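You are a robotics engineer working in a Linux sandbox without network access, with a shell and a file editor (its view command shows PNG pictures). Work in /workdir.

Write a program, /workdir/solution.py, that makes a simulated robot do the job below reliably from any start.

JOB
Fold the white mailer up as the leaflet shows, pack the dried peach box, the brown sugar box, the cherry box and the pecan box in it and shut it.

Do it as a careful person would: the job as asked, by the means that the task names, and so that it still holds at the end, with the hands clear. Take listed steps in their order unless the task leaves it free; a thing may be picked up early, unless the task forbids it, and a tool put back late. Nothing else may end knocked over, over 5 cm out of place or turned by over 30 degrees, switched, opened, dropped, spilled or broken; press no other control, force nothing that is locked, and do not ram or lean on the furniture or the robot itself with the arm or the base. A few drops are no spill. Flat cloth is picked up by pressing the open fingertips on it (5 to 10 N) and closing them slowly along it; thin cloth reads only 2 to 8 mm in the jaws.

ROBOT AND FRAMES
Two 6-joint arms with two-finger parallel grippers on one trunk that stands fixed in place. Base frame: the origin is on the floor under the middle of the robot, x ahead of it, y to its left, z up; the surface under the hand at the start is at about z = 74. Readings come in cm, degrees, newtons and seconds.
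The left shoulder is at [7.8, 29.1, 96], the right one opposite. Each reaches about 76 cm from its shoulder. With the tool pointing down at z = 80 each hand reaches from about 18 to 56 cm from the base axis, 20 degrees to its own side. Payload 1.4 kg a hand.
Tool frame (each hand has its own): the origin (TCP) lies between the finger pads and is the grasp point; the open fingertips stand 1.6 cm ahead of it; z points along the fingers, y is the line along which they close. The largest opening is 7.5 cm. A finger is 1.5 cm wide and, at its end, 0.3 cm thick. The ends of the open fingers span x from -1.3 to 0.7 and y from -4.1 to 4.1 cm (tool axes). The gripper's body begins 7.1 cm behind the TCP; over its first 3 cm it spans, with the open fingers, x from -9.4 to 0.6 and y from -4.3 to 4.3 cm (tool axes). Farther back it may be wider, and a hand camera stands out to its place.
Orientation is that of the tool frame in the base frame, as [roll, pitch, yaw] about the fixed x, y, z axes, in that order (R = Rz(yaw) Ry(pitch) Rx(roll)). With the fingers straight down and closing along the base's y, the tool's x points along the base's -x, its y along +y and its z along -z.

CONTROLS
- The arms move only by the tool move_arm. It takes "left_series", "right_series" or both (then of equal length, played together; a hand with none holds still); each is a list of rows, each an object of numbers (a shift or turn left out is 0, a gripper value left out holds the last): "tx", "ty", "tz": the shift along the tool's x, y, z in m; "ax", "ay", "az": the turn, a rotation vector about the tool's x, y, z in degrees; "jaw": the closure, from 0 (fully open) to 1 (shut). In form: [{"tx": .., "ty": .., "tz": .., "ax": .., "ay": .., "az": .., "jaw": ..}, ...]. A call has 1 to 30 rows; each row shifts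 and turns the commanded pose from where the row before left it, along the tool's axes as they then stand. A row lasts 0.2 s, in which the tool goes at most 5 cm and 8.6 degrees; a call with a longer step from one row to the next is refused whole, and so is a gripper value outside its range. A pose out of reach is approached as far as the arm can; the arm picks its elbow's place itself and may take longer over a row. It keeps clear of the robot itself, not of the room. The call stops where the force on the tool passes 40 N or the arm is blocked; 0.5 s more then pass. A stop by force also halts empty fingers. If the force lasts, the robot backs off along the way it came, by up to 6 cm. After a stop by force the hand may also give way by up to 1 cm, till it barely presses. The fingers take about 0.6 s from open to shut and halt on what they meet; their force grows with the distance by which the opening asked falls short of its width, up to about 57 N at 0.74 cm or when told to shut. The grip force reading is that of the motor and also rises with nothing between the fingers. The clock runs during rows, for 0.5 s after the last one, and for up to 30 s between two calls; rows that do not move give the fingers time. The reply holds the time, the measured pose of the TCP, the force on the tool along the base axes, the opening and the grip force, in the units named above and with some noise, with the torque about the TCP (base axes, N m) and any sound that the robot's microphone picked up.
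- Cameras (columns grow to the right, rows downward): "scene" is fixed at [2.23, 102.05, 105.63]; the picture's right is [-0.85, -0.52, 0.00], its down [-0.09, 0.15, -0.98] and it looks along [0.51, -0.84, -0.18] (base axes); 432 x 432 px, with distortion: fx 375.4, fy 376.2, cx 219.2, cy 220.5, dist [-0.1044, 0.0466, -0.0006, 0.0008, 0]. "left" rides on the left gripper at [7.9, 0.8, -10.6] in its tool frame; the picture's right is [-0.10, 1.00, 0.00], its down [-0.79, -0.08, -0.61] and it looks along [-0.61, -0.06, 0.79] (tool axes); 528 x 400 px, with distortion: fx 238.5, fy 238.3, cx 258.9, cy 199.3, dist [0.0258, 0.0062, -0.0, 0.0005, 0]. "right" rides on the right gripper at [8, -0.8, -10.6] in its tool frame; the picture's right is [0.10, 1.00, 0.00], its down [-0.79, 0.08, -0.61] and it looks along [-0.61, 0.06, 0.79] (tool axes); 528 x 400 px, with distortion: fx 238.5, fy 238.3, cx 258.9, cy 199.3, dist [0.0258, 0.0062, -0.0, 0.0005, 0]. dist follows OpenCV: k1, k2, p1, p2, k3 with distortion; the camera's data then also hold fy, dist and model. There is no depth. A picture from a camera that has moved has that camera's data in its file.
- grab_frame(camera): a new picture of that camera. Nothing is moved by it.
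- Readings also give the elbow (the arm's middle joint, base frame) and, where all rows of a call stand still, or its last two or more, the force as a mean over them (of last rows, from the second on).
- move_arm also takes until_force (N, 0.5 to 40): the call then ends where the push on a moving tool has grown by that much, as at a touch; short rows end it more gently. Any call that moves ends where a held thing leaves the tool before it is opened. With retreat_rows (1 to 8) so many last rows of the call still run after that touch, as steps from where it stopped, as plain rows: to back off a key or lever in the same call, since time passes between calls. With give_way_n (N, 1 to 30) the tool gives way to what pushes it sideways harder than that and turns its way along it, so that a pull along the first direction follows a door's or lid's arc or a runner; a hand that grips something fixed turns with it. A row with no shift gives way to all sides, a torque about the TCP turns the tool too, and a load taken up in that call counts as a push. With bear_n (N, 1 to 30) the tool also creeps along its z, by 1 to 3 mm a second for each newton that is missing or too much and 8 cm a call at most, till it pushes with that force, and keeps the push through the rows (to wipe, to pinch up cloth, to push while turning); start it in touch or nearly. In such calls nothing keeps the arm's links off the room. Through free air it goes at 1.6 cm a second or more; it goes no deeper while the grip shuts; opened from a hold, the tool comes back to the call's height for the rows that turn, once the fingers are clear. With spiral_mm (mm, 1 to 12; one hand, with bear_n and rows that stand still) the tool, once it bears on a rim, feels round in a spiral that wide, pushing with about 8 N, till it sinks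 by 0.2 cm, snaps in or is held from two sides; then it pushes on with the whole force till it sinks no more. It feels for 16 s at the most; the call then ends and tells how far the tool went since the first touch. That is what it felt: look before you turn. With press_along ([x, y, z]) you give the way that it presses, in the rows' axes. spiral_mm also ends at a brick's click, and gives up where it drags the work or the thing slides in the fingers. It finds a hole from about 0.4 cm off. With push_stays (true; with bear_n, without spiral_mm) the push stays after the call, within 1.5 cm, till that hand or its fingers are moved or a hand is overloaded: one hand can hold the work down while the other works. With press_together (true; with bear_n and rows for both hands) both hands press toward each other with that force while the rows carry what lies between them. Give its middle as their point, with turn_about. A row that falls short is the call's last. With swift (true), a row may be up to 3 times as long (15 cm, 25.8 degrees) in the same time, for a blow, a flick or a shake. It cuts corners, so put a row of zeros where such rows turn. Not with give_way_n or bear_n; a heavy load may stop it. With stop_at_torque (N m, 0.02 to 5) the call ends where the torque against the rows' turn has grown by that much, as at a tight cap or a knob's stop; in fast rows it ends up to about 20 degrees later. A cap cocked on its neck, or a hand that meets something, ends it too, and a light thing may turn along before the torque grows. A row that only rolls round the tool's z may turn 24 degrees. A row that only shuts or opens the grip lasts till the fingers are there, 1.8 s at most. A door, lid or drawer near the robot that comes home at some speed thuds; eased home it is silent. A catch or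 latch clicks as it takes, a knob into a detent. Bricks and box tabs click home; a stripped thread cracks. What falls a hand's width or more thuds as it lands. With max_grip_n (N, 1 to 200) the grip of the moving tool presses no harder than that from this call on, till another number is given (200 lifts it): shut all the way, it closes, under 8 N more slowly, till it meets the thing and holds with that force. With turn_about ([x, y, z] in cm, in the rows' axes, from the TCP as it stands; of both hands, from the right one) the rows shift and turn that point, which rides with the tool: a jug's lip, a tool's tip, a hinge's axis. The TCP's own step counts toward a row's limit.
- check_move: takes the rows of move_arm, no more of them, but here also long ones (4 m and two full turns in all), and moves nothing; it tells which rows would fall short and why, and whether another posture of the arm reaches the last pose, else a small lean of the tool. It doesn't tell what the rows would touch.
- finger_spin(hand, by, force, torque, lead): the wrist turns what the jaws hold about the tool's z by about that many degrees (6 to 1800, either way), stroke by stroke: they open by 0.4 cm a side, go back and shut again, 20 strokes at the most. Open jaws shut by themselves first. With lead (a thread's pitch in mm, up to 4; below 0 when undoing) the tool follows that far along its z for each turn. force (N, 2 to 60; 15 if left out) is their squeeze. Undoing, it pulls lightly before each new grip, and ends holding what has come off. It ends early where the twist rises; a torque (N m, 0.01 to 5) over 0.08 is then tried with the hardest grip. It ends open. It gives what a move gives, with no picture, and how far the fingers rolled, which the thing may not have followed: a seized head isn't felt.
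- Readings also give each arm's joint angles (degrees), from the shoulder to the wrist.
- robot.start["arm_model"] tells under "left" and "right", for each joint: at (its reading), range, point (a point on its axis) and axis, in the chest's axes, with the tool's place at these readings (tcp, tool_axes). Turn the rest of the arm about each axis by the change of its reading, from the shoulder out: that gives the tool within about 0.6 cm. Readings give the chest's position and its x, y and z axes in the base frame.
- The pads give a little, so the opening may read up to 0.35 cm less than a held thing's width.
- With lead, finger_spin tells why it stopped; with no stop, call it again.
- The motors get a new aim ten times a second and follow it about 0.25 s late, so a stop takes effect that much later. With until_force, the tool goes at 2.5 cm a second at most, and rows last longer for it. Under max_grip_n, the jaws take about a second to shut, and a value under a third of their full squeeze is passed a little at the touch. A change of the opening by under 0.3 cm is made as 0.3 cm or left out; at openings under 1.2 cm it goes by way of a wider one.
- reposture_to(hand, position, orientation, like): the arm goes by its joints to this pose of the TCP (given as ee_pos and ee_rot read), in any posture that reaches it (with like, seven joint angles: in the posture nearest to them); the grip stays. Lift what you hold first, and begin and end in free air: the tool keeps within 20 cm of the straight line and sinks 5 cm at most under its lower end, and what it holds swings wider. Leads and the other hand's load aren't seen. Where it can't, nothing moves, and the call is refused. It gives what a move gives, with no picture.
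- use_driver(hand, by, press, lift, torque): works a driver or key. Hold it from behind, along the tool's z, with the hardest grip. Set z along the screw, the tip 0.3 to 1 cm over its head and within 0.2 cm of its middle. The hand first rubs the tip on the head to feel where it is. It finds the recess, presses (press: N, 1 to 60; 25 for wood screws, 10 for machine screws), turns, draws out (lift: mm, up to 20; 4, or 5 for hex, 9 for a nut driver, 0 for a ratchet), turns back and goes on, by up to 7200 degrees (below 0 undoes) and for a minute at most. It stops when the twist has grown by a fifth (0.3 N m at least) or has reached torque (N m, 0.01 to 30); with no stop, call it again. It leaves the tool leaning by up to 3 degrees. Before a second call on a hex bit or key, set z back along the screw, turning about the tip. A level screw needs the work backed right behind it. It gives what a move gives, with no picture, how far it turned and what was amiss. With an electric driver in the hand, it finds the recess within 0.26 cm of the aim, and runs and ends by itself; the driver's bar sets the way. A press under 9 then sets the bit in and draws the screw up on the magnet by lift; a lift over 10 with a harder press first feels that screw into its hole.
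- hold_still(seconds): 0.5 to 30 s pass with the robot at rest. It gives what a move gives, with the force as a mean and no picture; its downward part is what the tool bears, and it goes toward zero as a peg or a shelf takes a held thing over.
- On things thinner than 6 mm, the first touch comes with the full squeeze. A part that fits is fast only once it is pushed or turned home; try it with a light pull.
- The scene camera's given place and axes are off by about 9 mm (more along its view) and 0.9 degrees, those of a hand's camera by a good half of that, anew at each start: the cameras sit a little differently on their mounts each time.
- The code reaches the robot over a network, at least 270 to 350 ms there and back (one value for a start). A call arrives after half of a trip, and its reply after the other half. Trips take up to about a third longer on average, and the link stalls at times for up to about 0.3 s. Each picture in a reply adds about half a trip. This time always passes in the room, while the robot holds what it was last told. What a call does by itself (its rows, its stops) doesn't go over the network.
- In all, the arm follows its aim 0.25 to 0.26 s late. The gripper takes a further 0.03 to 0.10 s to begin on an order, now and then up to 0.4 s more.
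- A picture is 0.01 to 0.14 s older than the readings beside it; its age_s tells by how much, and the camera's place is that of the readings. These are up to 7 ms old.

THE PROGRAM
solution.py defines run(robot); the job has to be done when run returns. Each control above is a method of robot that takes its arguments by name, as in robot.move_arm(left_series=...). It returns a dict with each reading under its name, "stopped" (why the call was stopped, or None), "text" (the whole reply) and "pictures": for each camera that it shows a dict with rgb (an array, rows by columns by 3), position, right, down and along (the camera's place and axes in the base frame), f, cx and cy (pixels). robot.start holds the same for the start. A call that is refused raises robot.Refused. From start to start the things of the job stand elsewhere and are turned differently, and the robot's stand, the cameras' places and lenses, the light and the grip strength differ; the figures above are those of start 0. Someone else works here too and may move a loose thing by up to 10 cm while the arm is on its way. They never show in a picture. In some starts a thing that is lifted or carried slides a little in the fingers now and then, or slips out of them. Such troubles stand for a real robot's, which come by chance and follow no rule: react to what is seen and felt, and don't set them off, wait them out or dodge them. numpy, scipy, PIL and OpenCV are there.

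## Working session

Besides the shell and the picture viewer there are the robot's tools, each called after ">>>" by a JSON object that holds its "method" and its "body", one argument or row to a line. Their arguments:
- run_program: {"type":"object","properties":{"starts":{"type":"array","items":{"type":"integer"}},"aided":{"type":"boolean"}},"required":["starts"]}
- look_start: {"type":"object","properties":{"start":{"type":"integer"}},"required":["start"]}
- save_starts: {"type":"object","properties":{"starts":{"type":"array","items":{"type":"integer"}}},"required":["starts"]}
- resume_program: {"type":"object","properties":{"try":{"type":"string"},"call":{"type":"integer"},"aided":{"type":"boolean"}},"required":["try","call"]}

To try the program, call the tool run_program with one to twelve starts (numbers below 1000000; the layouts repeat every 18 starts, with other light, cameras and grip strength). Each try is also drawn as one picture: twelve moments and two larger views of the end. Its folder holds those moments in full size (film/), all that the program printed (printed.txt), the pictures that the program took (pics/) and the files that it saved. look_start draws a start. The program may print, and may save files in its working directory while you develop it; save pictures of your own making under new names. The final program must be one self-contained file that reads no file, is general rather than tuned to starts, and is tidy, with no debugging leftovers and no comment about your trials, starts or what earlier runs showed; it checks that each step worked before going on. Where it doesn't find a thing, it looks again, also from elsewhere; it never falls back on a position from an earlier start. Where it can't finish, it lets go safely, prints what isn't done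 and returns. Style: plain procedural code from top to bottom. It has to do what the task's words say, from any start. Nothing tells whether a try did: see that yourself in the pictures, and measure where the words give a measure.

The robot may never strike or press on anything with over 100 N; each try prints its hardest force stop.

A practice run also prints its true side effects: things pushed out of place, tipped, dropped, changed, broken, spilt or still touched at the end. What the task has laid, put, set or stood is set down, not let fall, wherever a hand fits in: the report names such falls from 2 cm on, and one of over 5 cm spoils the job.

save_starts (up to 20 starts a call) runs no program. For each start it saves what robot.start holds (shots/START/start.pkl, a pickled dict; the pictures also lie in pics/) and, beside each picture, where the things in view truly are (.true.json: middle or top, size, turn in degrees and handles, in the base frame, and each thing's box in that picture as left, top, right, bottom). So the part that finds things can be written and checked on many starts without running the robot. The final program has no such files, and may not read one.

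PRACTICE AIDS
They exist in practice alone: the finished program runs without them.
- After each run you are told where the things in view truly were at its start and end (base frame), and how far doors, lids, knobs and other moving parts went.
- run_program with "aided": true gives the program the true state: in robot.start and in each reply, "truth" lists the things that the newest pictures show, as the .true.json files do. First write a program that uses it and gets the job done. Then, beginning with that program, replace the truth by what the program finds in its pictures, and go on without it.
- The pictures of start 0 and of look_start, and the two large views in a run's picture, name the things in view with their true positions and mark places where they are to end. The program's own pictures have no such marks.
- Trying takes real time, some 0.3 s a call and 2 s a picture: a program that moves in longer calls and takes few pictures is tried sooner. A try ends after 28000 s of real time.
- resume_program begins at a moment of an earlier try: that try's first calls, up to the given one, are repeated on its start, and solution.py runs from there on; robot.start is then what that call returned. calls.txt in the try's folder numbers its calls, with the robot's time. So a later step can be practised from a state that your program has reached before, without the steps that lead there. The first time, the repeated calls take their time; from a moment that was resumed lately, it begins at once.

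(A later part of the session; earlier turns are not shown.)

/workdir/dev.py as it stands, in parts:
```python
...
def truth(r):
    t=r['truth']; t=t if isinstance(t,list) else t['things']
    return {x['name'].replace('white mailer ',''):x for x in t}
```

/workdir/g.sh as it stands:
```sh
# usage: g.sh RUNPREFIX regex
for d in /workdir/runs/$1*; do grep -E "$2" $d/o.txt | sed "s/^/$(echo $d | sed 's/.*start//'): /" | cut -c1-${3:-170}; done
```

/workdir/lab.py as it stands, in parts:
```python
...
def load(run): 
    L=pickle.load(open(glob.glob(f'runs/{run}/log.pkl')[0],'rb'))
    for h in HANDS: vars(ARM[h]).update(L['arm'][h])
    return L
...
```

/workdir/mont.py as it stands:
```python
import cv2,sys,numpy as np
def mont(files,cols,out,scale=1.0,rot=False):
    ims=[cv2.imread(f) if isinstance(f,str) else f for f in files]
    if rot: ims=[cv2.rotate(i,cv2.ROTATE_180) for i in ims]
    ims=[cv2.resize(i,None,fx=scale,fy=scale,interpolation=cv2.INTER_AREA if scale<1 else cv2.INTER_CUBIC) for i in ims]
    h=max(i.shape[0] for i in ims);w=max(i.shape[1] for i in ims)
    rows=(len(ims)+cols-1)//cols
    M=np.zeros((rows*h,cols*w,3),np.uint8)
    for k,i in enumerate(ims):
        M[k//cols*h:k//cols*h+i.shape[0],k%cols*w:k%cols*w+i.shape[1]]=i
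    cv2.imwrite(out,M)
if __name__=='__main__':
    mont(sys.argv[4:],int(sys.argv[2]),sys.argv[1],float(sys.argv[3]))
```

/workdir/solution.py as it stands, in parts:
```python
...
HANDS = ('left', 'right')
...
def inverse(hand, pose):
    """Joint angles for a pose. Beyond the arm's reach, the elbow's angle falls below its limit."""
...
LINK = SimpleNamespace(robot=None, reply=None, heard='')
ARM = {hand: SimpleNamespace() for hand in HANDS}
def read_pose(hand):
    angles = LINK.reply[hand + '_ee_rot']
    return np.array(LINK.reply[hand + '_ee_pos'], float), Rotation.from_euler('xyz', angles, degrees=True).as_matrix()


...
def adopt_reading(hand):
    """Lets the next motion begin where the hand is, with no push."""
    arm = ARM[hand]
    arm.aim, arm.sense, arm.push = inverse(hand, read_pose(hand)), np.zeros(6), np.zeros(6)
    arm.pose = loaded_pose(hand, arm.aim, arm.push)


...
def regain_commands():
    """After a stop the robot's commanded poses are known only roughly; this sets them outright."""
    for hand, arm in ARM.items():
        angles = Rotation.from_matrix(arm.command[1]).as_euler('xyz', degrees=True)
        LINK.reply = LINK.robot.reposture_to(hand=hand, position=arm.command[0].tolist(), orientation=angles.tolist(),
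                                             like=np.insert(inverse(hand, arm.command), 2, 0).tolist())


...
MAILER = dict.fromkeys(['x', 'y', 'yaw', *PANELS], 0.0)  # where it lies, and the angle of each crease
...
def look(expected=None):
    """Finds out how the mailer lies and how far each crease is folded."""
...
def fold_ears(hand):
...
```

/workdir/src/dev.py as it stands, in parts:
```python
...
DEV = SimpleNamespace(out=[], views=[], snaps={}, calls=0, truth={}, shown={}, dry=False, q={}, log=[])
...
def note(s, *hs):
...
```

View /workdir/v/m.png

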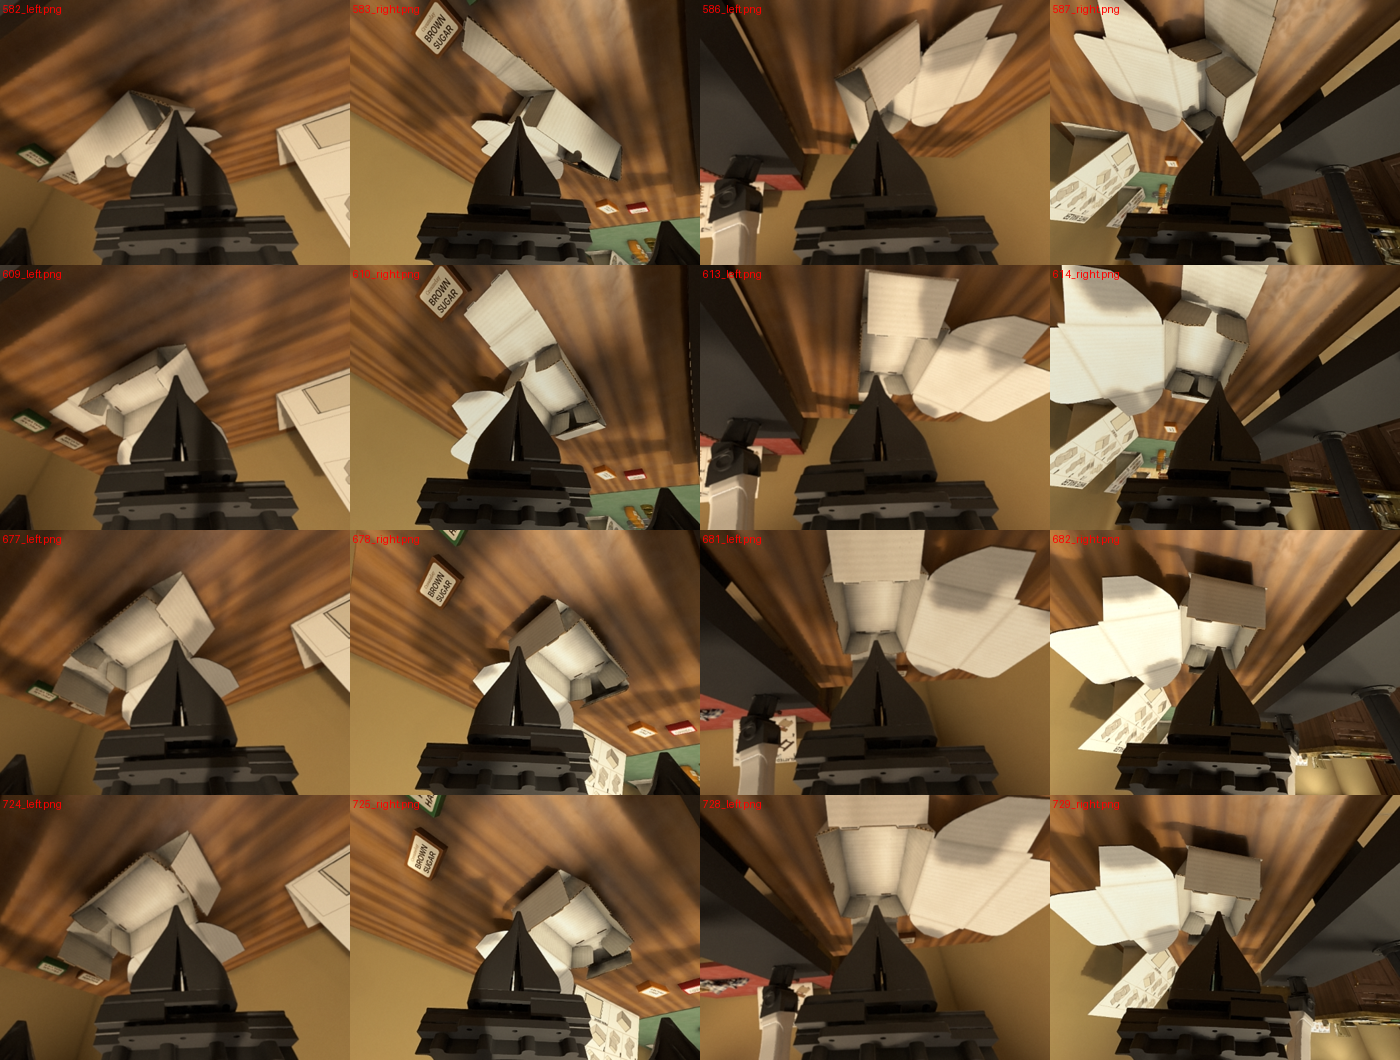

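View /workdir/v/z.png

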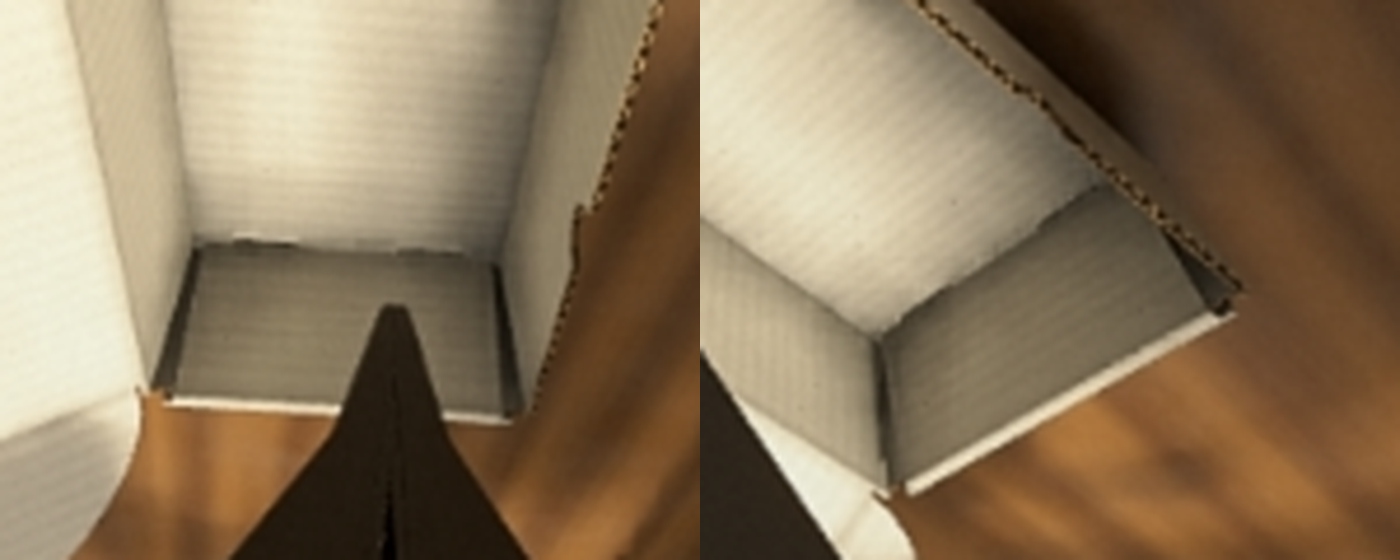

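```bash
cd /workdir && export OMP_NUM_THREADS=1 && cat src/[a-z]_*.py src/dev.py x0.py > solution.py && python3 -m py_compile solution.py && sh g.sh 106 'pried|load|under|^[0-9]+ up |click|clamp' 150 | grep -E '^(64|65|66):'
```

```text
64: 200 load (20.1 15.0 0.1) 
64: 202 pried (20.3 12.8 4.9)(0.5 -4.2 -3.3) lW=48 
64: 325 load (-0.5 25.1 0.1) 
64: 327 pried (0.0 20.0 6.7)(0.1 -0.9 -0.4) B=85 M(39.9 -2.5 0.0 -3.4) 
64: 333 load (-0.6 24.0 0.1) 
64: 335 pried (-0.5 21.8 6.6)(0.4 -4.3 -3.9) lO=10 lt=19 lI=15 
64: 339 under lO=0 lt=3 lI=-1 l(0.3 23.2 1.6) e(-0.2 0.1 0.3) F(1 -1 -1) 
64: 357 up l(-1.4 8.6 5.0) e(-1.0 0.4 -0.7) F(1 -1 -1) w7.47 
64: 377 click F=88 l(-0.7 8.8 2.6) e(-0.4 -1.0 -0.4) F(1 1 -4) w0.68 
64: 443 load (-0.4 25.0 0.1) 
64: 445 pried (-0.0 21.3 6.4)(-0.5 -2.9 -0.9) lO=9 lt=35 lI=15 
64: 449 under lO=-0 lt=17 lI=3 l(0.2 24.0 1.3) e(-0.3 0.8 -0.0) F(1 -3 -2) 
64: 467 up lfe=90 lO=90 lt=88 lI=9 l(-1.1 8.3 5.1) e(-0.8 0.1 -0.6) F(0 -1 -1) w7.5 
64: 489 STOP left lt=80 lI=99 heard: click, click
64: 495 click l(-0.1 9.8 3.9) e(0.2 -0.1 0.9) F(0 -1 -7) w1.43 
64: 515 clamp B=88 lt=83 l(-1.4 9.7 4.1) e(-0.3 0.2 -0.2) F(-0 1 -10) w0.87 
64: 554 clamp l(-1.3 9.6 4.1) e(-0.2 0.1 -0.1) F(-0 1 -10) w0.87 
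64: 558 load (-0.5 24.9 -0.1) 
64: 560 pried (-0.3 21.7 6.2)(-0.1 3.2 1.0) rt=38 rI=16 
64: 564 under rt=17 rI=3 r(0.1 23.7 1.1) e(-0.4 0.5 -0.2) F(1 -2 -0) 
64: 582 up rO=90 rt=88 rI=9 r(-1.3 8.4 4.9) e(-1.0 0.1 -0.8) F(0 -0 -0) w7.5 
64: 600 click rt=80 rI=100 r(-0.9 8.9 2.5) e(-0.5 -0.9 -0.5) F(0 1 -2) w1.36 heard: click, click
65: 188 load (19.9 14.9 0.1) 
65: 190 pried (20.0 13.0 4.7)(0.5 -4.2 -2.8) lW=47 
65: 313 load (-0.2 24.8 -0.0) 
65: 315 pried (-0.1 21.4 6.6)(0.3 -3.6 -3.1) lt=41 lI=16 
65: 319 under lt=20 lI=3 l(0.4 23.6 1.4) e(-0.1 0.4 0.0) F(1 -2 -1) 
65: 337 up lfe=95 lO=91 lt=85 lI=10 l(-1.0 8.5 5.1) e(-0.6 0.3 -0.6) F(1 -2 -3) w7.5 
65: 361 click lbe=90 lt=80 lI=100 l(-0.5 9.7 3.3) e(-0.2 -0.2 0.2) F(0 -0 -5) w1.48 heard: click, click
65: 381 clamp B=88 l(-1.2 9.4 3.9) e(-0.1 -0.0 -0.3) F(-1 1 -9) w0.86 
65: 420 clamp l(-1.4 9.3 4.0) e(-0.3 -0.1 -0.3) F(-0 1 -10) w0.86 
65: 424 load (-0.5 25.1 0.0) M(41.1 -0.5 0.1 -2.3) 
65: 426 pried (-0.3 21.6 6.4)(-0.1 3.3 0.0) rt=38 rI=18 
65: 430 under rt=17 rI=6 r(0.0 23.4 1.2) e(-0.5 0.2 -0.2) F(0 -1 -1) 
65: 448 up rO=90 rt=88 rI=12 r(-1.3 8.3 4.9) e(-0.9 0.1 -0.8) F(0 -0 -1) w7.5 
65: 468 click rI=99 r(-0.6 9.2 2.7) e(-0.2 -0.6 -0.3) F(-0 0 -2) w1.46 heard: click, click
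66: 230 load (20.0 15.1 -0.1) 
66: 232 pried (20.1 12.6 5.0)(0.4 -3.8 -2.7) lW=51 
66: 355 load (-0.5 24.8 -0.2) 
66: 357 pried (-0.4 21.4 6.6)(0.1 -3.2 -2.0) lt=40 lI=16 
66: 361 under lt=18 lI=4 l(0.5 23.9 1.5) e(-0.0 0.7 0.1) F(1 -2 -1) 
66: 379 up lfe=92 lO=90 lt=81 lI=10 l(-1.0 8.3 5.3) e(-0.7 0.1 -0.4) F(0 -1 -1) w7.49 
66: 409 click lbe=90 lt=80 lI=100 l(-0.7 9.7 2.7) e(-0.3 -0.1 -0.3) F(0 -0 -2) w1.51 heard: click, click
66: 429 clamp B=88 l(-1.2 9.5 4.2) e(-0.2 0.0 -0.1) F(-0 1 -11) w0.86 
66: 468 clamp M(40.6 -0.2 0.1 -3.4) l(-1.2 9.5 4.2) e(-0.1 0.0 -0.1) F(-0 1 -10) w0.86 
66: 472 load (-0.5 24.8 -0.1) 
66: 474 pried (0.0 21.7 6.2)(-0.6 3.3 0.7) rt=36 rI=17 
66: 478 under rt=15 rI=4 r(-0.2 23.6 0.8) e(-0.7 0.4 -0.5) F(1 -2 0) 
66: 496 up rO=90 rt=87 rI=10 r(-1.4 8.3 4.8) e(-1.0 0.1 -0.9) F(0 0 -0) w7.49 
66: 516 click rt=80 rI=100 r(-0.9 9.0 2.5) e(-0.5 -0.8 -0.5) F(0 1 -2) w1.44 heard: click, click
```

>>> {"method": "run_program", "body": {
  "starts": [82,46,28],
  "aided": true
}}

```text
start 82: the program ran to its end; ended at 1376 s after 909 calls; force stops 0; side effects: none; picture: runs/108_start82/film.png
truly, at the start (base frame, cm): white mailer middle [31.8, 10.4, 74.1], turned -90.0 degrees; dried peach box middle [43.3, 41.5, 75.2], turned -77.0 degrees; white mailer inside top [32.2, 10.4, 74.3], turned -90.0 degrees; brown sugar box middle [41.1, -27.2, 75.2], turned 154.0 degrees; cherry box middle [52.4, 31.4, 75.0], turned 131.0 degrees; pecan box middle [45.3, -17.7, 75.0], turned -161.0 degrees; white mailer right wall top middle [31.9, -7.1, 74.1], turned to 0.0 degrees (shut 90.0, open 0.0); white mailer right outer wall middle [31.8, -3.1, 74.1], turned to -0.0 degrees (shut 90.0, open 0.0); white mailer right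 front ear middle [22.2, -1.9, 74.1], turned to -0.0 degrees (shut 90.0, open 0.0); white mailer right inner wall middle [31.9, -11.0, 74.1], turned to 0.0 degrees (shut 90.0, open 0.0); white mailer right back ear middle [41.5, -1.8, 74.1], turned to 0.0 degrees (shut 90.0, open 0.0); white mailer front wall middle [22.0, 10.4, 74.1], turned to 0.0 degrees (shut 90.0, open 0.0); white mailer back wall middle [41.6, 10.4, 74.1], turned to -0.0 degrees (shut 90.0, open 0.0); white mailer right lid wing middle [51.3, -1.0, 74.1], turned to 0.0 degrees (shut 90.0, open 0.0); white mailer left inner wall middle [31.7, 31.8, 74.1], turned to 0.0 degrees (shut 90.0, open 0.0); white mailer left front ear middle [22.1, 22.6, 74.1], turned to -0.0 degrees (shut 90.0, open 0.0)
truly, at the end (base frame, cm): white mailer right wall top middle [40.5, -9.6, 81.4], turned to 92.4 degrees (shut 90.0, open 0.0); white mailer left wall top middle [40.5, 9.4, 81.4], turned to 91.9 degrees (shut 90.0, open 0.0); white mailer right lid wing middle [40.7, -8.8, 78.5], turned to 89.2 degrees (shut 90.0, open 0.0); white mailer left lid wing middle [40.7, 8.6, 78.5], turned to 89.2 degrees (shut 90.0, open 0.0); white mailer right outer wall middle [40.6, -10.0, 77.8], turned to 89.6 degrees (shut 90.0, open 0.0); white mailer left outer wall middle [40.5, 9.8, 77.8], turned to 89.6 degrees (shut 90.0, open 0.0); white mailer right inner wall middle [40.5, -9.2, 77.8], turned to 87.0 degrees (shut 90.0, open 0.0); white mailer left inner wall middle [40.5, 9.0, 77.8], turned to 87.6 degrees (shut 90.0, open 0.0); white mailer lid middle [40.6, -0.1, 81.2], turned to 91.5 degrees (shut 90.0, open 0.0); white mailer back wall middle [46.6, -0.1, 77.8], turned to 90.8 degrees (shut 90.0, open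 0.0); white mailer front wall middle [34.4, -0.1, 77.8], turned to 89.6 degrees (shut 90.0, open 0.0); mailer leaflet middle [69.5, 42.9, 87.3], turned -89.0 degrees
truly, parts that move: white mailer right wall top turns from 90 (shut) to 0 (open) degrees: 0 at the start, 0 to 99.7 on the way, 92.4 at the end; white mailer right outer wall turns from 90 (shut) to 0 (open) degrees: -0 at the start, -1.7 to 90.4 on the way, 89.6 at the end; white mailer right front ear turns from 90 (shut) to 0 (open) degrees: -0 at the start, -76.8 to 164.9 on the way, 89.6 at the end; white mailer right inner wall turns from 90 (shut) to 0 (open) degrees: 0 at the start, -0.3 to 114.2 on the way, 87 at the end; white mailer right back ear turns from 90 (shut) to 0 (open) degrees: 0 at the start, -78.9 to 158.5 on the way, 89.6 at the end; white mailer front wall turns from 90 (shut) to 0 (open) degrees: 0 at the start, 0 to 161 on the way, 89.6 at the end; white mailer back wall turns from 90 (shut) to 0 (open) degrees: -0 at the start, -0 to 162 on the way, 90.8 at the end; white mailer right lid wing turns from 90 (shut) to 0 (open) degrees: 0 at the start, 0 to 92.7 on the way, 89.2 at the end
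While trying to pack the dried peach box: the dried peach box is not where it was
The mailer is folded, packed and shut.

start 46: the program ran to its end; ended at 1269 s after 852 calls; force stops 0; side effects: none; picture: runs/108_start46/film.png
truly, at the start (base frame, cm): white mailer middle [31.8, 10.4, 74.1], turned -90.0 degrees; dried peach box middle [43.3, 41.5, 75.2], turned -77.0 degrees; white mailer inside top [32.2, 10.4, 74.3], turned -90.0 degrees; brown sugar box middle [41.1, -27.2, 75.2], turned 154.0 degrees; cherry box middle [52.4, 31.4, 75.0], turned 131.0 degrees; pecan box middle [45.3, -17.7, 75.0], turned -161.0 degrees; white mailer right wall top middle [31.8, -7.1, 74.1], turned to 0.0 degrees (shut 90.0, open 0.0); white mailer right inner wall middle [31.9, -11.0, 74.1], turned to 0.0 degrees (shut 90.0, open 0.0); white mailer right outer wall middle [31.8, -3.1, 74.1], turned to -0.0 degrees (shut 90.0, open 0.0); white mailer right front ear middle [22.2, -1.9, 74.1], turned to -0.0 degrees (shut 90.0, open 0.0); white mailer right back ear middle [41.5, -1.9, 74.1], turned to 0.0 degrees (shut 90.0, open 0.0); white mailer front wall middle [22.0, 10.3, 74.1], turned to 0.0 degrees (shut 90.0, open 0.0); white mailer back wall middle [41.6, 10.4, 74.1], turned to -0.0 degrees (shut 90.0, open 0.0); white mailer left inner wall middle [31.7, 31.8, 74.1], turned to 0.0 degrees (shut 90.0, open 0.0); white mailer right lid wing middle [51.3, -1.0, 74.1], turned to 0.0 degrees (shut 90.0, open 0.0); white mailer left wall top middle [31.7, 27.9, 74.1], turned to 0.0 degrees (shut 90.0, open 0.0)
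truly, at the end (base frame, cm): white mailer left wall top middle [39.7, 9.8, 81.4], turned to 91.9 degrees (shut 90.0, open 0.0); white mailer right wall top middle [39.4, -9.3, 81.4], turned to 92.8 degrees (shut 90.0, open 0.0); white mailer left lid wing middle [39.9, 9.0, 78.5], turned to 89.2 degrees (shut 90.0, open 0.0); white mailer right lid wing middle [39.6, -8.5, 78.5], turned to 89.2 degrees (shut 90.0, open 0.0); white mailer left outer wall middle [39.7, 10.1, 77.8], turned to 89.6 degrees (shut 90.0, open 0.0); white mailer left inner wall middle [39.7, 9.4, 77.8], turned to 87.5 degrees (shut 90.0, open 0.0); white mailer right outer wall middle [39.4, -9.6, 77.8], turned to 89.6 degrees (shut 90.0, open 0.0); white mailer right inner wall middle [39.4, -8.9, 77.8], turned to 86.6 degrees (shut 90.0, open 0.0); white mailer lid middle [39.6, 0.3, 81.2], turned to 91.5 degrees (shut 90.0, open 0.0); white mailer back wall middle [45.7, 0.2, 77.8], turned to 90.8 degrees (shut 90.0, open 0.0); white mailer front wall middle [33.4, 0.3, 77.8], turned to 89.6 degrees (shut 90.0, open 0.0); mailer leaflet middle [69.5, 42.9, 87.3], turned -89.0 degrees
truly, parts that move: white mailer right wall top turns from 90 (shut) to 0 (open) degrees: 0 at the start, 0 to 99.8 on the way, 92.8 at the end; white mailer right inner wall turns from 90 (shut) to 0 (open) degrees: 0 at the start, 0 to 110.5 on the way, 86.6 at the end; white mailer right outer wall turns from 90 (shut) to 0 (open) degrees: -0 at the start, -0.4 to 90.4 on the way, 89.6 at the end; white mailer right front ear turns from 90 (shut) to 0 (open) degrees: -0 at the start, -76.2 to 165.6 on the way, 89.6 at the end; white mailer right back ear turns from 90 (shut) to 0 (open) degrees: 0 at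 the start, -78.9 to 155.5 on the way, 89.6 at the end; white mailer front wall turns from 90 (shut) to 0 (open) degrees: 0 at the start, 0 to 161.1 on the way, 89.6 at the end; white mailer back wall turns from 90 (shut) to 0 (open) degrees: -0 at the start, -0 to 162 on the way, 90.8 at the end; white mailer left inner wall turns from 90 (shut) to 0 (open) degrees: 0 at the start, 0 to 110.8 on the way, 87.5 at the end
The mailer is folded, packed and shut.

start 28: the program ran to its end; ended at 1220 s after 832 calls; force stops 0; side effects: none; picture: runs/108_start28/film.png
truly, at the start (base frame, cm): white mailer middle [31.8, 10.4, 74.1], turned -90.0 degrees; dried peach box middle [43.3, 41.5, 75.2], turned -77.0 degrees; white mailer inside top [32.2, 10.4, 74.3], turned -90.0 degrees; brown sugar box middle [41.1, -27.2, 75.2], turned 154.0 degrees; cherry box middle [52.4, 31.4, 75.0], turned 131.0 degrees; pecan box middle [45.3, -17.7, 75.0], turned -161.0 degrees; white mailer right outer wall middle [31.8, -3.1, 74.1], turned to -0.0 degrees (shut 90.0, open 0.0); white mailer right front ear middle [22.2, -1.9, 74.1], turned to -0.0 degrees (shut 90.0, open 0.0); white mailer right wall top middle [31.9, -7.1, 74.1], turned to 0.0 degrees (shut 90.0, open 0.0); white mailer right inner wall middle [31.9, -11.0, 74.1], turned to 0.0 degrees (shut 90.0, open 0.0); white mailer right back ear middle [41.5, -1.8, 74.1], turned to 0.0 degrees (shut 90.0, open 0.0); white mailer front wall middle [22.0, 10.4, 74.1], turned to 0.0 degrees (shut 90.0, open 0.0); white mailer back wall middle [41.6, 10.4, 74.1], turned to -0.0 degrees (shut 90.0, open 0.0); white mailer right lid wing middle [51.3, -1.0, 74.1], turned to 0.0 degrees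 (shut 90.0, open 0.0); white mailer left inner wall middle [31.7, 31.8, 74.1], turned to 0.0 degrees (shut 90.0, open 0.0); white mailer left front ear middle [22.1, 22.6, 74.1], turned to -0.0 degrees (shut 90.0, open 0.0)
truly, at the end (base frame, cm): white mailer left wall top middle [40.8, 9.5, 81.4], turned to 91.2 degrees (shut 90.0, open 0.0); white mailer right wall top middle [39.4, -9.5, 81.4], turned to 91.5 degrees (shut 90.0, open 0.0); white mailer left lid wing middle [40.9, 8.7, 78.5], turned to 89.2 degrees (shut 90.0, open 0.0); white mailer right lid wing middle [39.6, -8.7, 78.5], turned to 89.2 degrees (shut 90.0, open 0.0); white mailer left outer wall middle [40.8, 9.8, 77.8], turned to 89.6 degrees (shut 90.0, open 0.0); white mailer left inner wall middle [40.7, 9.1, 77.8], turned to 88.3 degrees (shut 90.0, open 0.0); white mailer right outer wall middle [39.4, -9.8, 77.8], turned to 89.6 degrees (shut 90.0, open 0.0); white mailer right inner wall middle [39.4, -9.1, 77.8], turned to 88.0 degrees (shut 90.0, open 0.0); white mailer lid middle [40.1, 0.0, 81.2], turned to 91.5 degrees (shut 90.0, open 0.0); white mailer front wall middle [33.9, 0.5, 77.8], turned to 89.6 degrees (shut 90.0, open 0.0); white mailer back wall middle [46.2, -0.4, 77.8], turned to 90.7 degrees (shut 90.0, open 0.0); mailer leaflet middle [69.5, 42.9, 87.3], turned -89.0 degrees
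truly, parts that move: white mailer right outer wall turns from 90 (shut) to 0 (open) degrees: -0 at the start, -0.4 to 90.5 on the way, 89.6 at the end; white mailer right front ear turns from 90 (shut) to 0 (open) degrees: -0 at the start, -76.9 to 165.7 on the way, 89.6 at the end; white mailer right wall top turns from 90 (shut) to 0 (open) degrees: 0 at the start, 0 to 99.8 on the way, 91.5 at the end; white mailer right inner wall turns from 90 (shut) to 0 (open) degrees: 0 at the start, -0.6 to 111.2 on the way, 88 at the end; white mailer right back ear turns from 90 (shut) to 0 (open) degrees: 0 at the start, -78.9 to 150.2 on the way, 89.6 at the end; white mailer front wall turns from 90 (shut) to 0 (open) degrees: 0 at the start, 0 to 161 on the way, 89.6 at the end; white mailer back wall turns from 90 (shut) to 0 (open) degrees: -0 at the start, -0 to 162 on the way, 90.7 at the end; white mailer right lid wing turns from 90 (shut) to 0 (open) degrees: 0 at the start, 0 to 96.3 on the way, 89.2 at the end
The mailer is folded, packed and shut.
```

```bash
cd /workdir && cp old/solution_107.py solution.py; sh g.sh 108 'pried|load|under|^[0-9]+ up |click|clamp|roll|seat' 150; cat lab.py; cat st.py
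```

```text
28: 200 load (20.0 15.1 0.1) 
28: 202 pried (20.1 13.0 4.8)(0.3 -4.2 -2.8) lW=47 
28: 325 load (-0.3 25.0 0.1) 
28: 327 pried (-0.2 21.3 6.6)(-0.1 -3.2 -1.8) lt=41 lI=18 
28: 331 under lt=18 lI=6 l(0.3 23.5 1.3) e(-0.2 0.3 0.0) F(1 -1 -1) 
28: 349 up lfe=93 lO=90 lt=83 lI=13 l(-1.0 8.4 5.2) e(-0.7 0.2 -0.6) F(1 -1 -1) w7.51 
28: 361 roll163 lt=94 lI=68 l(-1.1 9.0 2.6) e(-0.7 -0.2 -0.7) F(1 -3 2) w3.94 
28: 365 roll180 lfe=90 lbe=90 lt=69 lI=111 l(-1.0 9.8 3.0) e(-0.6 -0.2 -0.1) F(1 -1 -1) w2.11 
28: 369 click lt=80 lI=100 M(40.3 -1.1 0.0 -5.8) l(-0.7 9.8 2.7) e(-0.3 -0.1 -0.3) F(0 -0 -3) w1.59 heard: click, click
28: 385 == roll_side_wall F=88 B=88 
28: 389 clamp l(-1.3 9.5 4.4) e(-0.2 0.1 0.1) F(1 1 -14) w0.86 
28: 428 clamp M(40.8 -0.5 0.1 -5.1) l(-1.4 9.6 4.2) e(-0.3 0.1 -0.1) F(0 1 -11) w0.86 
28: 432 load (-0.8 24.8 -0.0) 
28: 434 pried (-0.5 21.7 6.5)(0.4 3.5 -0.7) rO=6 rt=33 rI=15 
28: 438 under rO=-0 rt=14 rI=1 r(0.3 24.1 1.2) e(-0.2 0.9 -0.1) F(2 -4 -2) 
28: 456 up lt=83 rfe=95 rbe=95 rO=90 rt=82 M(41.1 0.8 0.0 -4.0) r(0.4 10.6 5.4) e(0.7 2.3 -0.3) F(2 -13 -12) w7.45 
28: 464 roll163 rfe=90 rbe=90 rt=100 rI=59 r(-0.5 7.3 2.9) e(-0.2 -1.8 -0.3) F(0 -0 -1) w3.78 
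28: 472 roll180 r(-0.3 8.5 3.3) e(-0.0 -1.5 0.1) F(0 1 -2) w2.0 
28: 476 click rt=80 rI=100 r(-0.4 8.3 2.9) e(-0.1 -1.5 -0.1) F(0 2 -5) w1.32 heard: click, click
28: 494 == roll_side_wall lI=97 
28: 498 seat lt=94 lI=86 rt=94 rI=86 l(-1.3 7.9 7.3) e(-0.8 0.2 0.0) F(1 -0 -12) r(-1.6 8.2 7.3) e(-1.1 0.5 0.0) F(1 -1 -14) 
28: 510 == seat_walls 
46: 200 load (20.0 15.3 0.2) 
46: 202 pried (20.2 13.1 4.9)(0.2 -4.4 -2.6) lW=47 
46: 325 load (-0.3 25.1 0.2) 
46: 327 pried (-0.3 21.4 6.8)(0.2 -3.6 -2.9) lt=40 lI=20 
46: 331 under lt=19 lI=7 l(0.3 23.4 1.6) e(-0.1 0.3 0.3) F(1 -1 -1) 
46: 349 up lfe=93 lO=90 lt=81 lI=14 l(-0.9 8.5 5.3) e(-0.5 0.3 -0.4) F(1 -2 -3) w7.5 
46: 361 roll163 lt=95 lI=67 l(-0.9 9.0 2.7) e(-0.6 -0.2 -0.6) F(1 -3 2) w3.93 
46: 365 roll180 lfe=90 lbe=90 lt=69 lI=111 M(40.0 -1.2 0.2 -4.6) l(-0.9 9.9 3.2) e(-0.5 -0.2 0.1) F(1 -1 -1) w2.09 
46: 369 click lt=80 lI=100 l(-0.7 9.7 2.8) e(-0.3 -0.1 -0.2) F(0 -0 -3) w1.53 heard: click, click
46: 387 == roll_side_wall [look B+3] 
46: 391 clamp B=88 l(-1.1 9.5 4.2) e(0.0 0.1 -0.1) F(-0 1 -10) w0.85 
46: 430 clamp l(-1.1 9.6 4.2) e(-0.0 0.1 -0.1) F(-0 1 -10) w0.85 
46: 434 load (-0.4 24.9 -0.0) 
46: 436 pried (-0.3 21.8 6.2)(0.0 3.4 0.5) rt=37 rI=16 
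46: 440 under rt=17 rI=4 r(-0.0 23.5 1.0) e(-0.5 0.3 -0.3) F(1 -2 -1) 
46: 458 up rO=90 rt=89 rI=9 M(40.5 -0.3 0.0 -4.0) r(-1.3 8.4 4.8) e(-1.0 0.1 -0.9) F(0 0 -0) w7.46 
46: 466 roll163 rt=92 rI=70 r(-1.2 8.6 2.3) e(-0.8 -0.6 -1.0) F(1 -2 2) w3.96 
46: 472 roll180 rt=73 r(-0.5 9.4 2.8) e(-0.1 -0.6 -0.3) F(-0 -0 -0) w2.11 
46: 476 click rt=81 rI=100 r(-0.5 9.1 2.7) e(-0.2 -0.7 -0.3) F(0 1 -3) w1.46 heard: click, click
46: 494 == roll_side_wall lI=97 
46: 498 seat lt=94 lI=86 rt=95 rI=86 l(-1.4 7.9 7.6) e(-0.8 0.2 0.3) F(1 -1 -14) r(-1.7 8.1 7.2) e(-1.1 0.4 -0.0) F(1 -0 -12) 
46: 510 == seat_walls 
82: 200 load (19.9 15.1 0.1) 
82: 202 pried (20.1 13.0 4.8)(0.5 -4.4 -3.6) lW=46 
82: 325 load (-0.3 25.0 0.1) 
82: 327 pried (-0.3 21.4 6.6)(0.3 -3.6 -3.1) lt=38 lI=20 
82: 331 under lt=18 lI=7 l(0.3 23.5 1.5) e(-0.1 0.3 0.2) F(1 -2 -2) 
82: 349 up lfe=92 lO=91 lt=78 lI=14 l(-0.9 8.4 5.4) e(-0.5 0.2 -0.3) F(1 -2 -3) w7.49 
82: 363 roll163 lI=67 l(-1.0 8.9 2.6) e(-0.6 -0.3 -0.6) F(1 -3 2) w3.86 
82: 369 roll180 lbe=90 lI=108 l(-0.9 9.8 2.8) e(-0.6 -0.2 -0.3) F(0 -1 0) w2.16 
82: 373 click lt=81 lI=99 l(-0.6 9.7 2.8) e(-0.2 -0.2 -0.2) F(0 -0 -2) w1.51 heard: click, click
82: 389 == roll_side_wall F=88 lfe=90 
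82: 393 clamp B=88 l(-1.1 9.5 4.0) e(-0.1 0.0 -0.2) F(-0 1 -10) w0.86 
82: 432 clamp l(-1.2 9.5 4.1) e(-0.1 0.1 -0.1) F(-0 1 -11) w0.86 
82: 436 load (-0.4 24.8 -0.1) 
82: 438 pried (-0.2 21.6 6.4)(0.2 3.4 -0.5) rO=3 rt=36 rI=15 
82: 442 under rO=-0 rt=17 rI=1 r(0.0 23.9 1.0) e(-0.5 0.7 -0.3) F(1 -4 -2) 
82: 460 up rO=90 rt=88 rI=7 M(40.4 -0.6 0.0 -3.4) r(-1.4 8.4 4.9) e(-1.0 0.2 -0.8) F(0 -0 -0) w7.49 
82: 468 roll163 rt=92 rI=70 r(-1.3 8.6 2.3) e(-0.9 -0.6 -1.0) F(1 -2 3) w3.89 
82: 480 roll180 r(-0.9 9.4 2.7) e(-0.6 -0.7 -0.4) F(0 -0 1) w2.04 
82: 484 click rt=80 rI=100 r(-0.8 9.1 2.6) e(-0.5 -0.7 -0.4) F(0 1 -3) w1.44 heard: click, click
82: 502 == roll_side_wall 
82: 506 seat lt=94 lI=86 rt=94 rI=86 l(-1.4 8.1 7.5) e(-0.8 0.4 0.2) F(1 -1 -15) r(-1.5 8.2 7.2) e(-1.0 0.4 -0.1) F(1 -1 -13) 
82: 518 == seat_walls 
import glob
exec(''.join(open(f).read() for f in sorted(glob.glob('src/[a-z]_*.py'))+['src/dev.py']))
from mont import mont
def load(run): 
    L=pickle.load(open(glob.glob(f'runs/{run}/log.pkl')[0],'rb'))
    for h in HANDS: vars(ARM[h]).update(L['arm'][h])
    return L
def runs(pat): return [d.split('/')[1] for p in pat.split() for d in sorted(glob.glob(f'runs/{p}*/log.pkl'))]
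def V(v): return make_view(v['hand'],v['picture'],v['readings'])
def _samples(k,d=.5):
    P=np.array(PANELS[k][3],np.float32); lo,hi=P.min(0),P.max(0)
    G=[(x,y) for x in np.arange(lo[0],hi[0],d) for y in np.arange(lo[1],hi[1],d) if cv2.pointPolygonTest(P,(float(x),float(y)),False)>=0]
    E=[a+(b-a)*t for a,b in zip(P,np.roll(P,-1,0)) for t in np.arange(0,1,d/np.linalg.norm(b-a))]
    return np.c_[np.array(G+E),np.zeros(len(G+E))]
SAMP={}; BACK={v:k for k,v in SHORT.items()}
def boxd(X,lo,hi):
    d=np.maximum(np.array(lo)-X,X-hi); return np.linalg.norm(np.maximum(d,0),axis=1)+np.minimum(d.max(1),0)
def hand_dist(X,w):
    x,y,z=X.T; y=abs(y); t=1.6-z
    return {'fin':np.max([x-.6,(-.5-1.29*t-x)/1.63,-9.2-x,w/2-y,(y-w/2-.23-.3*t)/1.04,-t,t-7.9],0),'body':boxd(X,[-9.4,-4.3,-8.5],[.6,4.3,-6.3]),
       'wr':boxd(X,[-7.4,-3,-20],[-1.4,3,-8.5]),'cam':boxd(X,[7.2,-2.2,-13],[10.2,2.2,-10]),'rod':boxd(X,[-2,-1.2,-12.5],[8,1.2,-10.5])}
def chk(h,g,ang=None,skip=(),lim=1,w=None):
    if not SAMP: SAMP.update({k:_samples(k) for k in PANELS})
    w=(g.width or 0) if w is None else w; p,R=g.pose; out=[]
    if ang is not None:
        for k,s,Q in zip(PANELS,*panel_poses(dict(MAILER,**{BACK[a]:b for a,b in ang.items()}))):
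            for n,d in hand_dist((SAMP[k]@Q.T+s-p)@R,w).items():
                if d.min()-.14<lim and not(SHORT.get(k,k) in skip and n=='fin'): out.append(f'{n}-{SHORT.get(k,k)}:{d.min()-.14:.1f}')
    H=np.array([[x,s*y,z] for s in (1,-1) for x,y,z in ((-9,w/2+2.4,-5.3),(.6,w/2+2.4,-5.3),(-9.4,4.3,-6.3),(.6,4.3,-6.3),(10.6,2.2,-10),(10.6,2.2,-13))])@R.T+p
    return f"{inverse(h,g.pose).round().astype(int)} m{margin(h,g.pose):.0f} z{H[:,2].min()-74:.1f} "+' '.join(out)
def goto(L,c):
    e=[e for e in L['log'] if e[0]<=c and 'left_ee_pos' in e[2]][-1]; LINK.reply=e[2]; MAILER.update(e[5]['MAILER'])
    for h in HANDS: vars(ARM[h]).update(e[4][h],command=([x for x in L['log'] if x[0]>e[0]]+[e])[0][4][h]['command'])
    t={}; [t.update(x[3]) for x in L['log'] if x[0]<=c]; return t
import pickle,numpy as np,glob,sys
# usage: st.py PREFIX tag... : true mailer pose at the first line with each tag
for d in sorted(glob.glob(f'runs/{sys.argv[1]}*')):
    L=pickle.load(open(d+'/calls.pkl','rb'))['log']; s=d[-2:]
    for tag in sys.argv[2:]:
        c=[int(l.split()[0]) for l in open(d+'/o.txt') if tag in l and l[0].isdigit()]
        if not c: s+=' | -'; continue
        t={}; [t.update(e[3]) for e in L if e[0]<=c[0]]
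        s+=' | '+' '.join(f'{t.get(k,0):.1f}' for k in ('x','y','yaw'))
    print(s)
```

```bash
cd /workdir && sed -n 300,385p runs/107_start82/calls.txt | awk '{printf "%s:%s:%s ", $1,$2,substr($4,1,2)}'; echo; echo; sed -n 300,392p runs/108_start82/calls.txt | awk '{printf "%s:%s:%s ", $1,$2,substr($4,1,2)}'
cat > x1.py <<'E'
def borrow(robot, run, call):
    L = pickle.load(open(f'/workdir/runs/{run}/calls.pkl', 'rb')); e = [e for e in L['log'] if e[0] <= call][-1]
    LINK.robot = robot; LINK.reply = robot.hold_still(seconds=.5)
    for h in HANDS:
        vars(ARM[h]).update(e[4][h]); ARM[h].command = read_pose(h); ARM[h].width = 0; adopt_reading(h); DEV.q[h] = inverse(h, ARM[h].command)
    globals().update(e[5]); DEV.gauge = dict(x=0, y=0, yaw=0)
    regain_commands()
def main(robot):
    borrow(robot, '108_start82', 390)
    for h in HANDS: robot.grab_frame(camera=h)
    note('start ' + str({k: round(v, 1) for k, v in DEV.truth.items() if k.startswith('left')}))
    MAILER.update({k: DEV.truth[k] for k in ('x', 'y', 'yaw')})
    look()
    note('seen ' + str({k: round(v, 1) for k, v in MAILER.items() if k.startswith('left')}))
    real_go = go
    def go2(hand, *w, **o):
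        real_go(hand, *w, **o); note('go', *HANDS)
    globals()['go'] = go2
    fold_ears('right')
E
cat src/[a-z]_*.py src/dev.py x1.py > solution.py && python3 -m py_compile solution.py
```

```text
300:476.0:ch 301:480.5:mo 302:480.9:ch 303:483.2:mo 304:483.6:ch 305:485.3:mo 306:485.8:ch 307:488.2:mo 308:488.6:ch 309:492.4:mo 310:492.8:ch 311:497.8:mo 312:498.1:gr 313:498.8:gr 314:499.3:ch 315:502.4:mo 316:503.0:gr 317:503.7:gr 318:506.3:ch 319:510.1:mo 320:510.6:ch 321:516.0:mo 322:516.5:ch 323:520.7:mo 324:521.0:ch 325:522.9:mo 326:523.4:ch 327:527.8:mo 328:528.3:ch 329:530.3:mo 330:530.7:ch 331:534.8:mo 332:535.3:ch 333:537.4:mo 334:537.8:ch 335:540.0:mo 336:540.4:ch 337:542.5:mo 338:542.9:ch 339:545.0:mo 340:545.4:ch 341:547.5:mo 342:548.0:ch 343:550.1:mo 344:550.5:ch 345:552.7:mo 346:553.2:ch 347:555.2:mo 348:555.7:ch 349:557.8:mo 350:558.2:ch 351:560.1:mo 352:560.5:ch 353:564.4:mo 354:564.8:ch 355:567.4:mo 356:567.8:ch 357:569.9:mo 358:570.4:ch 359:573.2:mo 360:573.6:ch 361:576.2:mo 362:576.6:ch 363:578.7:mo 364:579.1:ch 365:581.5:mo 366:582.0:ch 367:584.5:mo 368:584.9:ch 369:587.4:mo 370:587.8:ch 371:589.5:mo 372:589.9:ch 373:592.0:mo 374:592.4:ch 375:593.8:mo 376:594.2:ch 377:597.5:mo 378:598.0:ch 379:601.4:mo 380:601.8:gr 381:602.3:gr 382:602.9:ch 383:605.9:mo 384:606.3:gr 385:606.8:gr 

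300:476.0:ch 301:480.5:mo 302:480.9:ch 303:483.2:mo 304:483.6:ch 305:485.2:mo 306:485.7:ch 307:488.2:mo 308:488.6:ch 309:492.4:mo 310:492.8:ch 311:497.7:mo 312:498.1:gr 313:498.7:gr 314:499.2:ch 315:502.4:mo 316:502.8:gr 317:503.4:gr 318:506.3:ch 319:510.2:mo 320:510.6:ch 321:516.0:mo 322:516.5:ch 323:520.7:mo 324:521.0:ch 325:522.9:mo 326:523.4:ch 327:527.9:mo 328:528.3:ch 329:530.4:mo 330:530.8:ch 331:534.9:mo 332:535.4:ch 333:537.5:mo 334:537.9:ch 335:540.0:mo 336:540.4:ch 337:542.5:mo 338:542.9:ch 339:545.0:mo 340:545.4:ch 341:547.6:mo 342:548.0:ch 343:550.1:mo 344:550.5:ch 345:552.7:mo 346:553.2:ch 347:555.2:mo 348:555.7:ch 349:557.8:mo 350:558.2:ch 351:560.1:mo 352:560.5:ch 353:564.4:mo 354:564.8:ch 355:566.8:mo 356:567.2:ch 357:569.8:mo 358:570.3:ch 359:571.6:mo 360:572.0:ch 361:574.1:mo 362:574.5:ch 363:576.7:mo 364:577.0:ch 365:579.6:mo 366:580.1:ch 367:581.4:mo 368:581.8:ch 369:583.9:mo 370:584.3:ch 371:586.8:mo 372:587.2:ch 373:590.2:mo 374:590.7:ch 375:593.0:mo 376:593.4:ch 377:595.3:mo 378:595.8:ch 379:597.3:mo 380:597.7:ch 381:601.0:mo 382:601.4:ch 383:604.7:mo 384:605.2:gr 385:605.7:gr 386:606.3:ch 387:609.4:mo 388:609.8:gr 389:610.3:gr 390:613.0:ch 391:617.7:mo 392:618.1:ch 
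```

>>> {"method": "resume_program", "body": {
  "try": "107_start82",
  "call": 467,
  "aided": true
}}

```text
start 82: the program ran to its end; ended at 811 s after 54 calls; force stops 0; side effects: none; picture: runs/109_start82/film.png
truly, at the start (base frame, cm): white mailer middle [31.8, 10.4, 74.1], turned -90.0 degrees; dried peach box middle [43.3, 41.5, 75.2], turned -77.0 degrees; white mailer inside top [32.2, 10.4, 74.3], turned -90.0 degrees; brown sugar box middle [41.1, -27.2, 75.2], turned 154.0 degrees; cherry box middle [52.4, 31.4, 75.0], turned 131.0 degrees; pecan box middle [45.3, -17.7, 75.0], turned -161.0 degrees; white mailer right wall top middle [31.9, -7.1, 74.1], turned to 0.0 degrees (shut 90.0, open 0.0); white mailer right outer wall middle [31.8, -3.1, 74.1], turned to -0.0 degrees (shut 90.0, open 0.0); white mailer right front ear middle [22.2, -1.9, 74.1], turned to -0.0 degrees (shut 90.0, open 0.0); white mailer right inner wall middle [31.9, -11.0, 74.1], turned to 0.0 degrees (shut 90.0, open 0.0); white mailer right back ear middle [41.5, -1.8, 74.1], turned to 0.0 degrees (shut 90.0, open 0.0); white mailer front wall middle [22.0, 10.4, 74.1], turned to 0.0 degrees (shut 90.0, open 0.0); white mailer back wall middle [41.6, 10.4, 74.1], turned to -0.0 degrees (shut 90.0, open 0.0); white mailer right lid wing middle [51.3, -1.0, 74.1], turned to 0.0 degrees (shut 90.0, open 0.0); white mailer left inner wall middle [31.7, 31.8, 74.1], turned to 0.0 degrees (shut 90.0, open 0.0); white mailer left front ear middle [22.1, 22.6, 74.1], turned to -0.0 degrees (shut 90.0, open 0.0)
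truly, at the end (base frame, cm): white mailer middle [39.4, -10.5, 74.1], turned -86.0 degrees; dried peach box middle [43.3, 41.5, 75.2], turned -77.0 degrees; white mailer inside top [39.8, -10.5, 74.3], turned -86.0 degrees; brown sugar box middle [46.7, -38.9, 75.2], turned -177.0 degrees; cherry box middle [33.3, 48.0, 75.0], turned -179.0 degrees; pecan box middle [36.3, -39.7, 75.0], turned 175.0 degrees; white mailer left wall top middle [38.8, -1.0, 81.6], turned to 73.5 degrees (shut 90.0, open 0.0); white mailer left lid wing middle [49.9, 1.5, 85.5], turned to 21.8 degrees (shut 90.0, open 0.0); white mailer right lid wing middle [52.1, -21.0, 84.6], turned to -1.3 degrees (shut 90.0, open 0.0); white mailer left inner wall middle [38.8, -1.4, 78.0], turned to 105.7 degrees (shut 90.0, open 0.0); white mailer left outer wall middle [38.7, -0.7, 77.8], turned to 89.8 degrees (shut 90.0, open 0.0); white mailer left front ear middle [35.2, -1.3, 77.8], turned to 89.6 degrees (shut 90.0, open 0.0); white mailer left back ear middle [42.4, -0.7, 77.9], turned to 89.6 degrees (shut 90.0, open 0.0); white mailer right front ear middle [36.6, -20.4, 77.8], turned to 86.1 degrees (shut 90.0, open 0.0); white mailer right back ear middle [43.9, -20.0, 77.9], turned to 83.6 degrees (shut 90.0, open 0.0); white mailer lid middle [51.2, -9.6, 84.7], turned to -52.1 degrees (shut 90.0, open 0.0)
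truly, parts that move: white mailer right wall top turns from 90 (shut) to 0 (open) degrees: 0 at the start, 0 to 0.1 on the way, 0.1 at the end; white mailer right outer wall turns from 90 (shut) to 0 (open) degrees: -0 at the start, -0.1 to 1.2 on the way, 0 at the end; white mailer right front ear turns from 90 (shut) to 0 (open) degrees: -0 at the start, -76.9 to 161.7 on the way, 86.1 at the end; white mailer right inner wall turns from 90 (shut) to 0 (open) degrees: 0 at the start, 0 to 0 on the way, 0 at the end; white mailer right back ear turns from 90 (shut) to 0 (open) degrees: 0 at the start, -78.9 to 145.7 on the way, 83.6 at the end; white mailer front wall turns from 90 (shut) to 0 (open) degrees: 0 at the start, 0 to 161 on the way, 86.8 at the end; white mailer back wall turns from 90 (shut) to 0 (open) degrees: -0 at the start, -0 to 162 on the way, 85 at the end; white mailer right lid wing turns from 90 (shut) to 0 (open) degrees: 0 at the start, -1.3 to 0.1 on the way, -1.3 at the end
```

```bash
cd /workdir && cp old/solution_107.py solution.py; cut -c1-260 runs/109_start82/o.txt
```

```text
5 start {'left top': 74.4, 'left wing': 21.8, 'left outer': 89.8, 'left inner': 104.8, 'left front ear': 89.5, 'left back ear': 89.5} L=-52 lfe=90 lbe=90 lO=90 lt=74 lI=105 lW=22 rfe=-41 rbe=-45 M(39.0 -11.3 0.0 2.9) 
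15 == main [look F+84 B+83] 
15 seen {'left front ear': np.float64(83.2), 'left back ear': np.float64(82.4), 'left outer': np.float64(88.6), 'left top': np.float64(78.6), 'left inner': np.float64(101.2), 'left wing': np.float64(21.2)} 
17 go l(0.1 14.2 21.2) e(-0.1 0.0 0.2) F(-0 0 0) r(-6.1 21.9 12.9) e(-0.1 -0.1 -0.1) F(0 1 2) 
19 go F=84 B=84 l(-1.0 9.5 4.3) e(0.0 0.1 0.0) F(-0 1 -11) w0.84 r(-6.1 21.9 12.8) e(-0.1 -0.1 -0.2) F(-0 1 1) 
19 clamp l(-1.0 9.5 4.3) e(0.0 0.1 0.0) F(-0 1 -11) w0.84 
21 go l(-1.1 9.5 4.3) e(0.0 0.1 0.0) F(-0 1 -11) w0.84 r(11.8 12.4 3.8) e(0.1 -0.1 0.3) F(0 1 1) 
23 go B=86 rbe=110 M(39.1 -11.0 0.1 3.4) l(-1.0 9.7 4.3) e(0.0 0.3 0.0) F(-1 1 -10) w0.84 r(4.9 8.3 3.1) e(0.3 1.2 -0.0) F(1 -7 -3) w3.96 
25 go rbe=145 M(39.5 -10.6 0.1 5.7) l(-1.0 10.1 4.3) e(0.1 0.6 0.0) F(-1 1 -10) w0.86 r(6.7 7.2 2.7) e(0.9 1.8 -0.3) F(0 -8 -3) w1.66 
25 pinch r(6.7 7.2 2.7) e(0.9 1.8 -0.3) F(0 -8 -3) w1.66 
28 go rbe=84 M(39.4 -10.6 0.1 4.0) l(-0.9 10.1 4.3) e(0.2 0.6 -0.0) F(-1 1 -9) w0.86 r(3.5 7.7 2.5) e(1.0 0.6 -0.2) F(-2 -1 0) w7.42 
30 go B=85 l(-0.9 10.1 4.3) e(0.2 0.6 -0.0) F(-1 1 -9) w0.86 r(3.5 7.7 2.5) e(0.6 0.4 -0.2) F(-1 -1 0) w7.39 
32 go l(-0.9 10.0 4.3) e(0.2 0.5 0.0) F(-1 1 -9) w0.84 r(3.1 21.7 5.6) e(0.2 0.4 -0.1) F(-1 -2 -0) w7.39 
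34 go l(-0.9 10.0 4.3) e(0.2 0.5 0.0) F(-1 1 -9) w0.84 r(-12.3 12.6 3.6) e(-0.6 0.1 0.1) F(2 -4 -3) 
36 go F=85 rfe=121 l(-0.9 10.1 4.3) e(0.2 0.7 0.0) F(-1 1 -9) w0.84 r(-4.6 7.5 2.9) e(-0.1 0.1 0.1) F(0 -3 -1) w3.96 
38 go rfe=162 l(-0.9 10.1 4.3) e(0.2 0.7 0.0) F(-1 1 -9) w0.84 r(-5.4 5.7 2.8) e(0.3 0.2 -0.1) F(-1 -1 -1) w1.61 
38 pinch r(-5.4 5.7 2.8) e(0.3 0.2 -0.1) F(-1 -1 -1) w1.61 
40 go rfe=128 l(-0.9 10.1 4.3) e(0.2 0.7 0.0) F(-1 1 -9) w0.84 r(-4.2 6.6 3.0) e(-0.1 0.0 -0.1) F(-0 -0 0) w4.01 
42 go F=87 rfe=86 l(-0.8 10.1 4.3) e(0.2 0.6 0.0) F(-1 1 -9) w0.84 r(-3.8 8.8 10.4) e(0.1 -0.0 0.3) F(-0 0 0) w4.01 
54 == fold_ears 
END real 138 cpu 5
```

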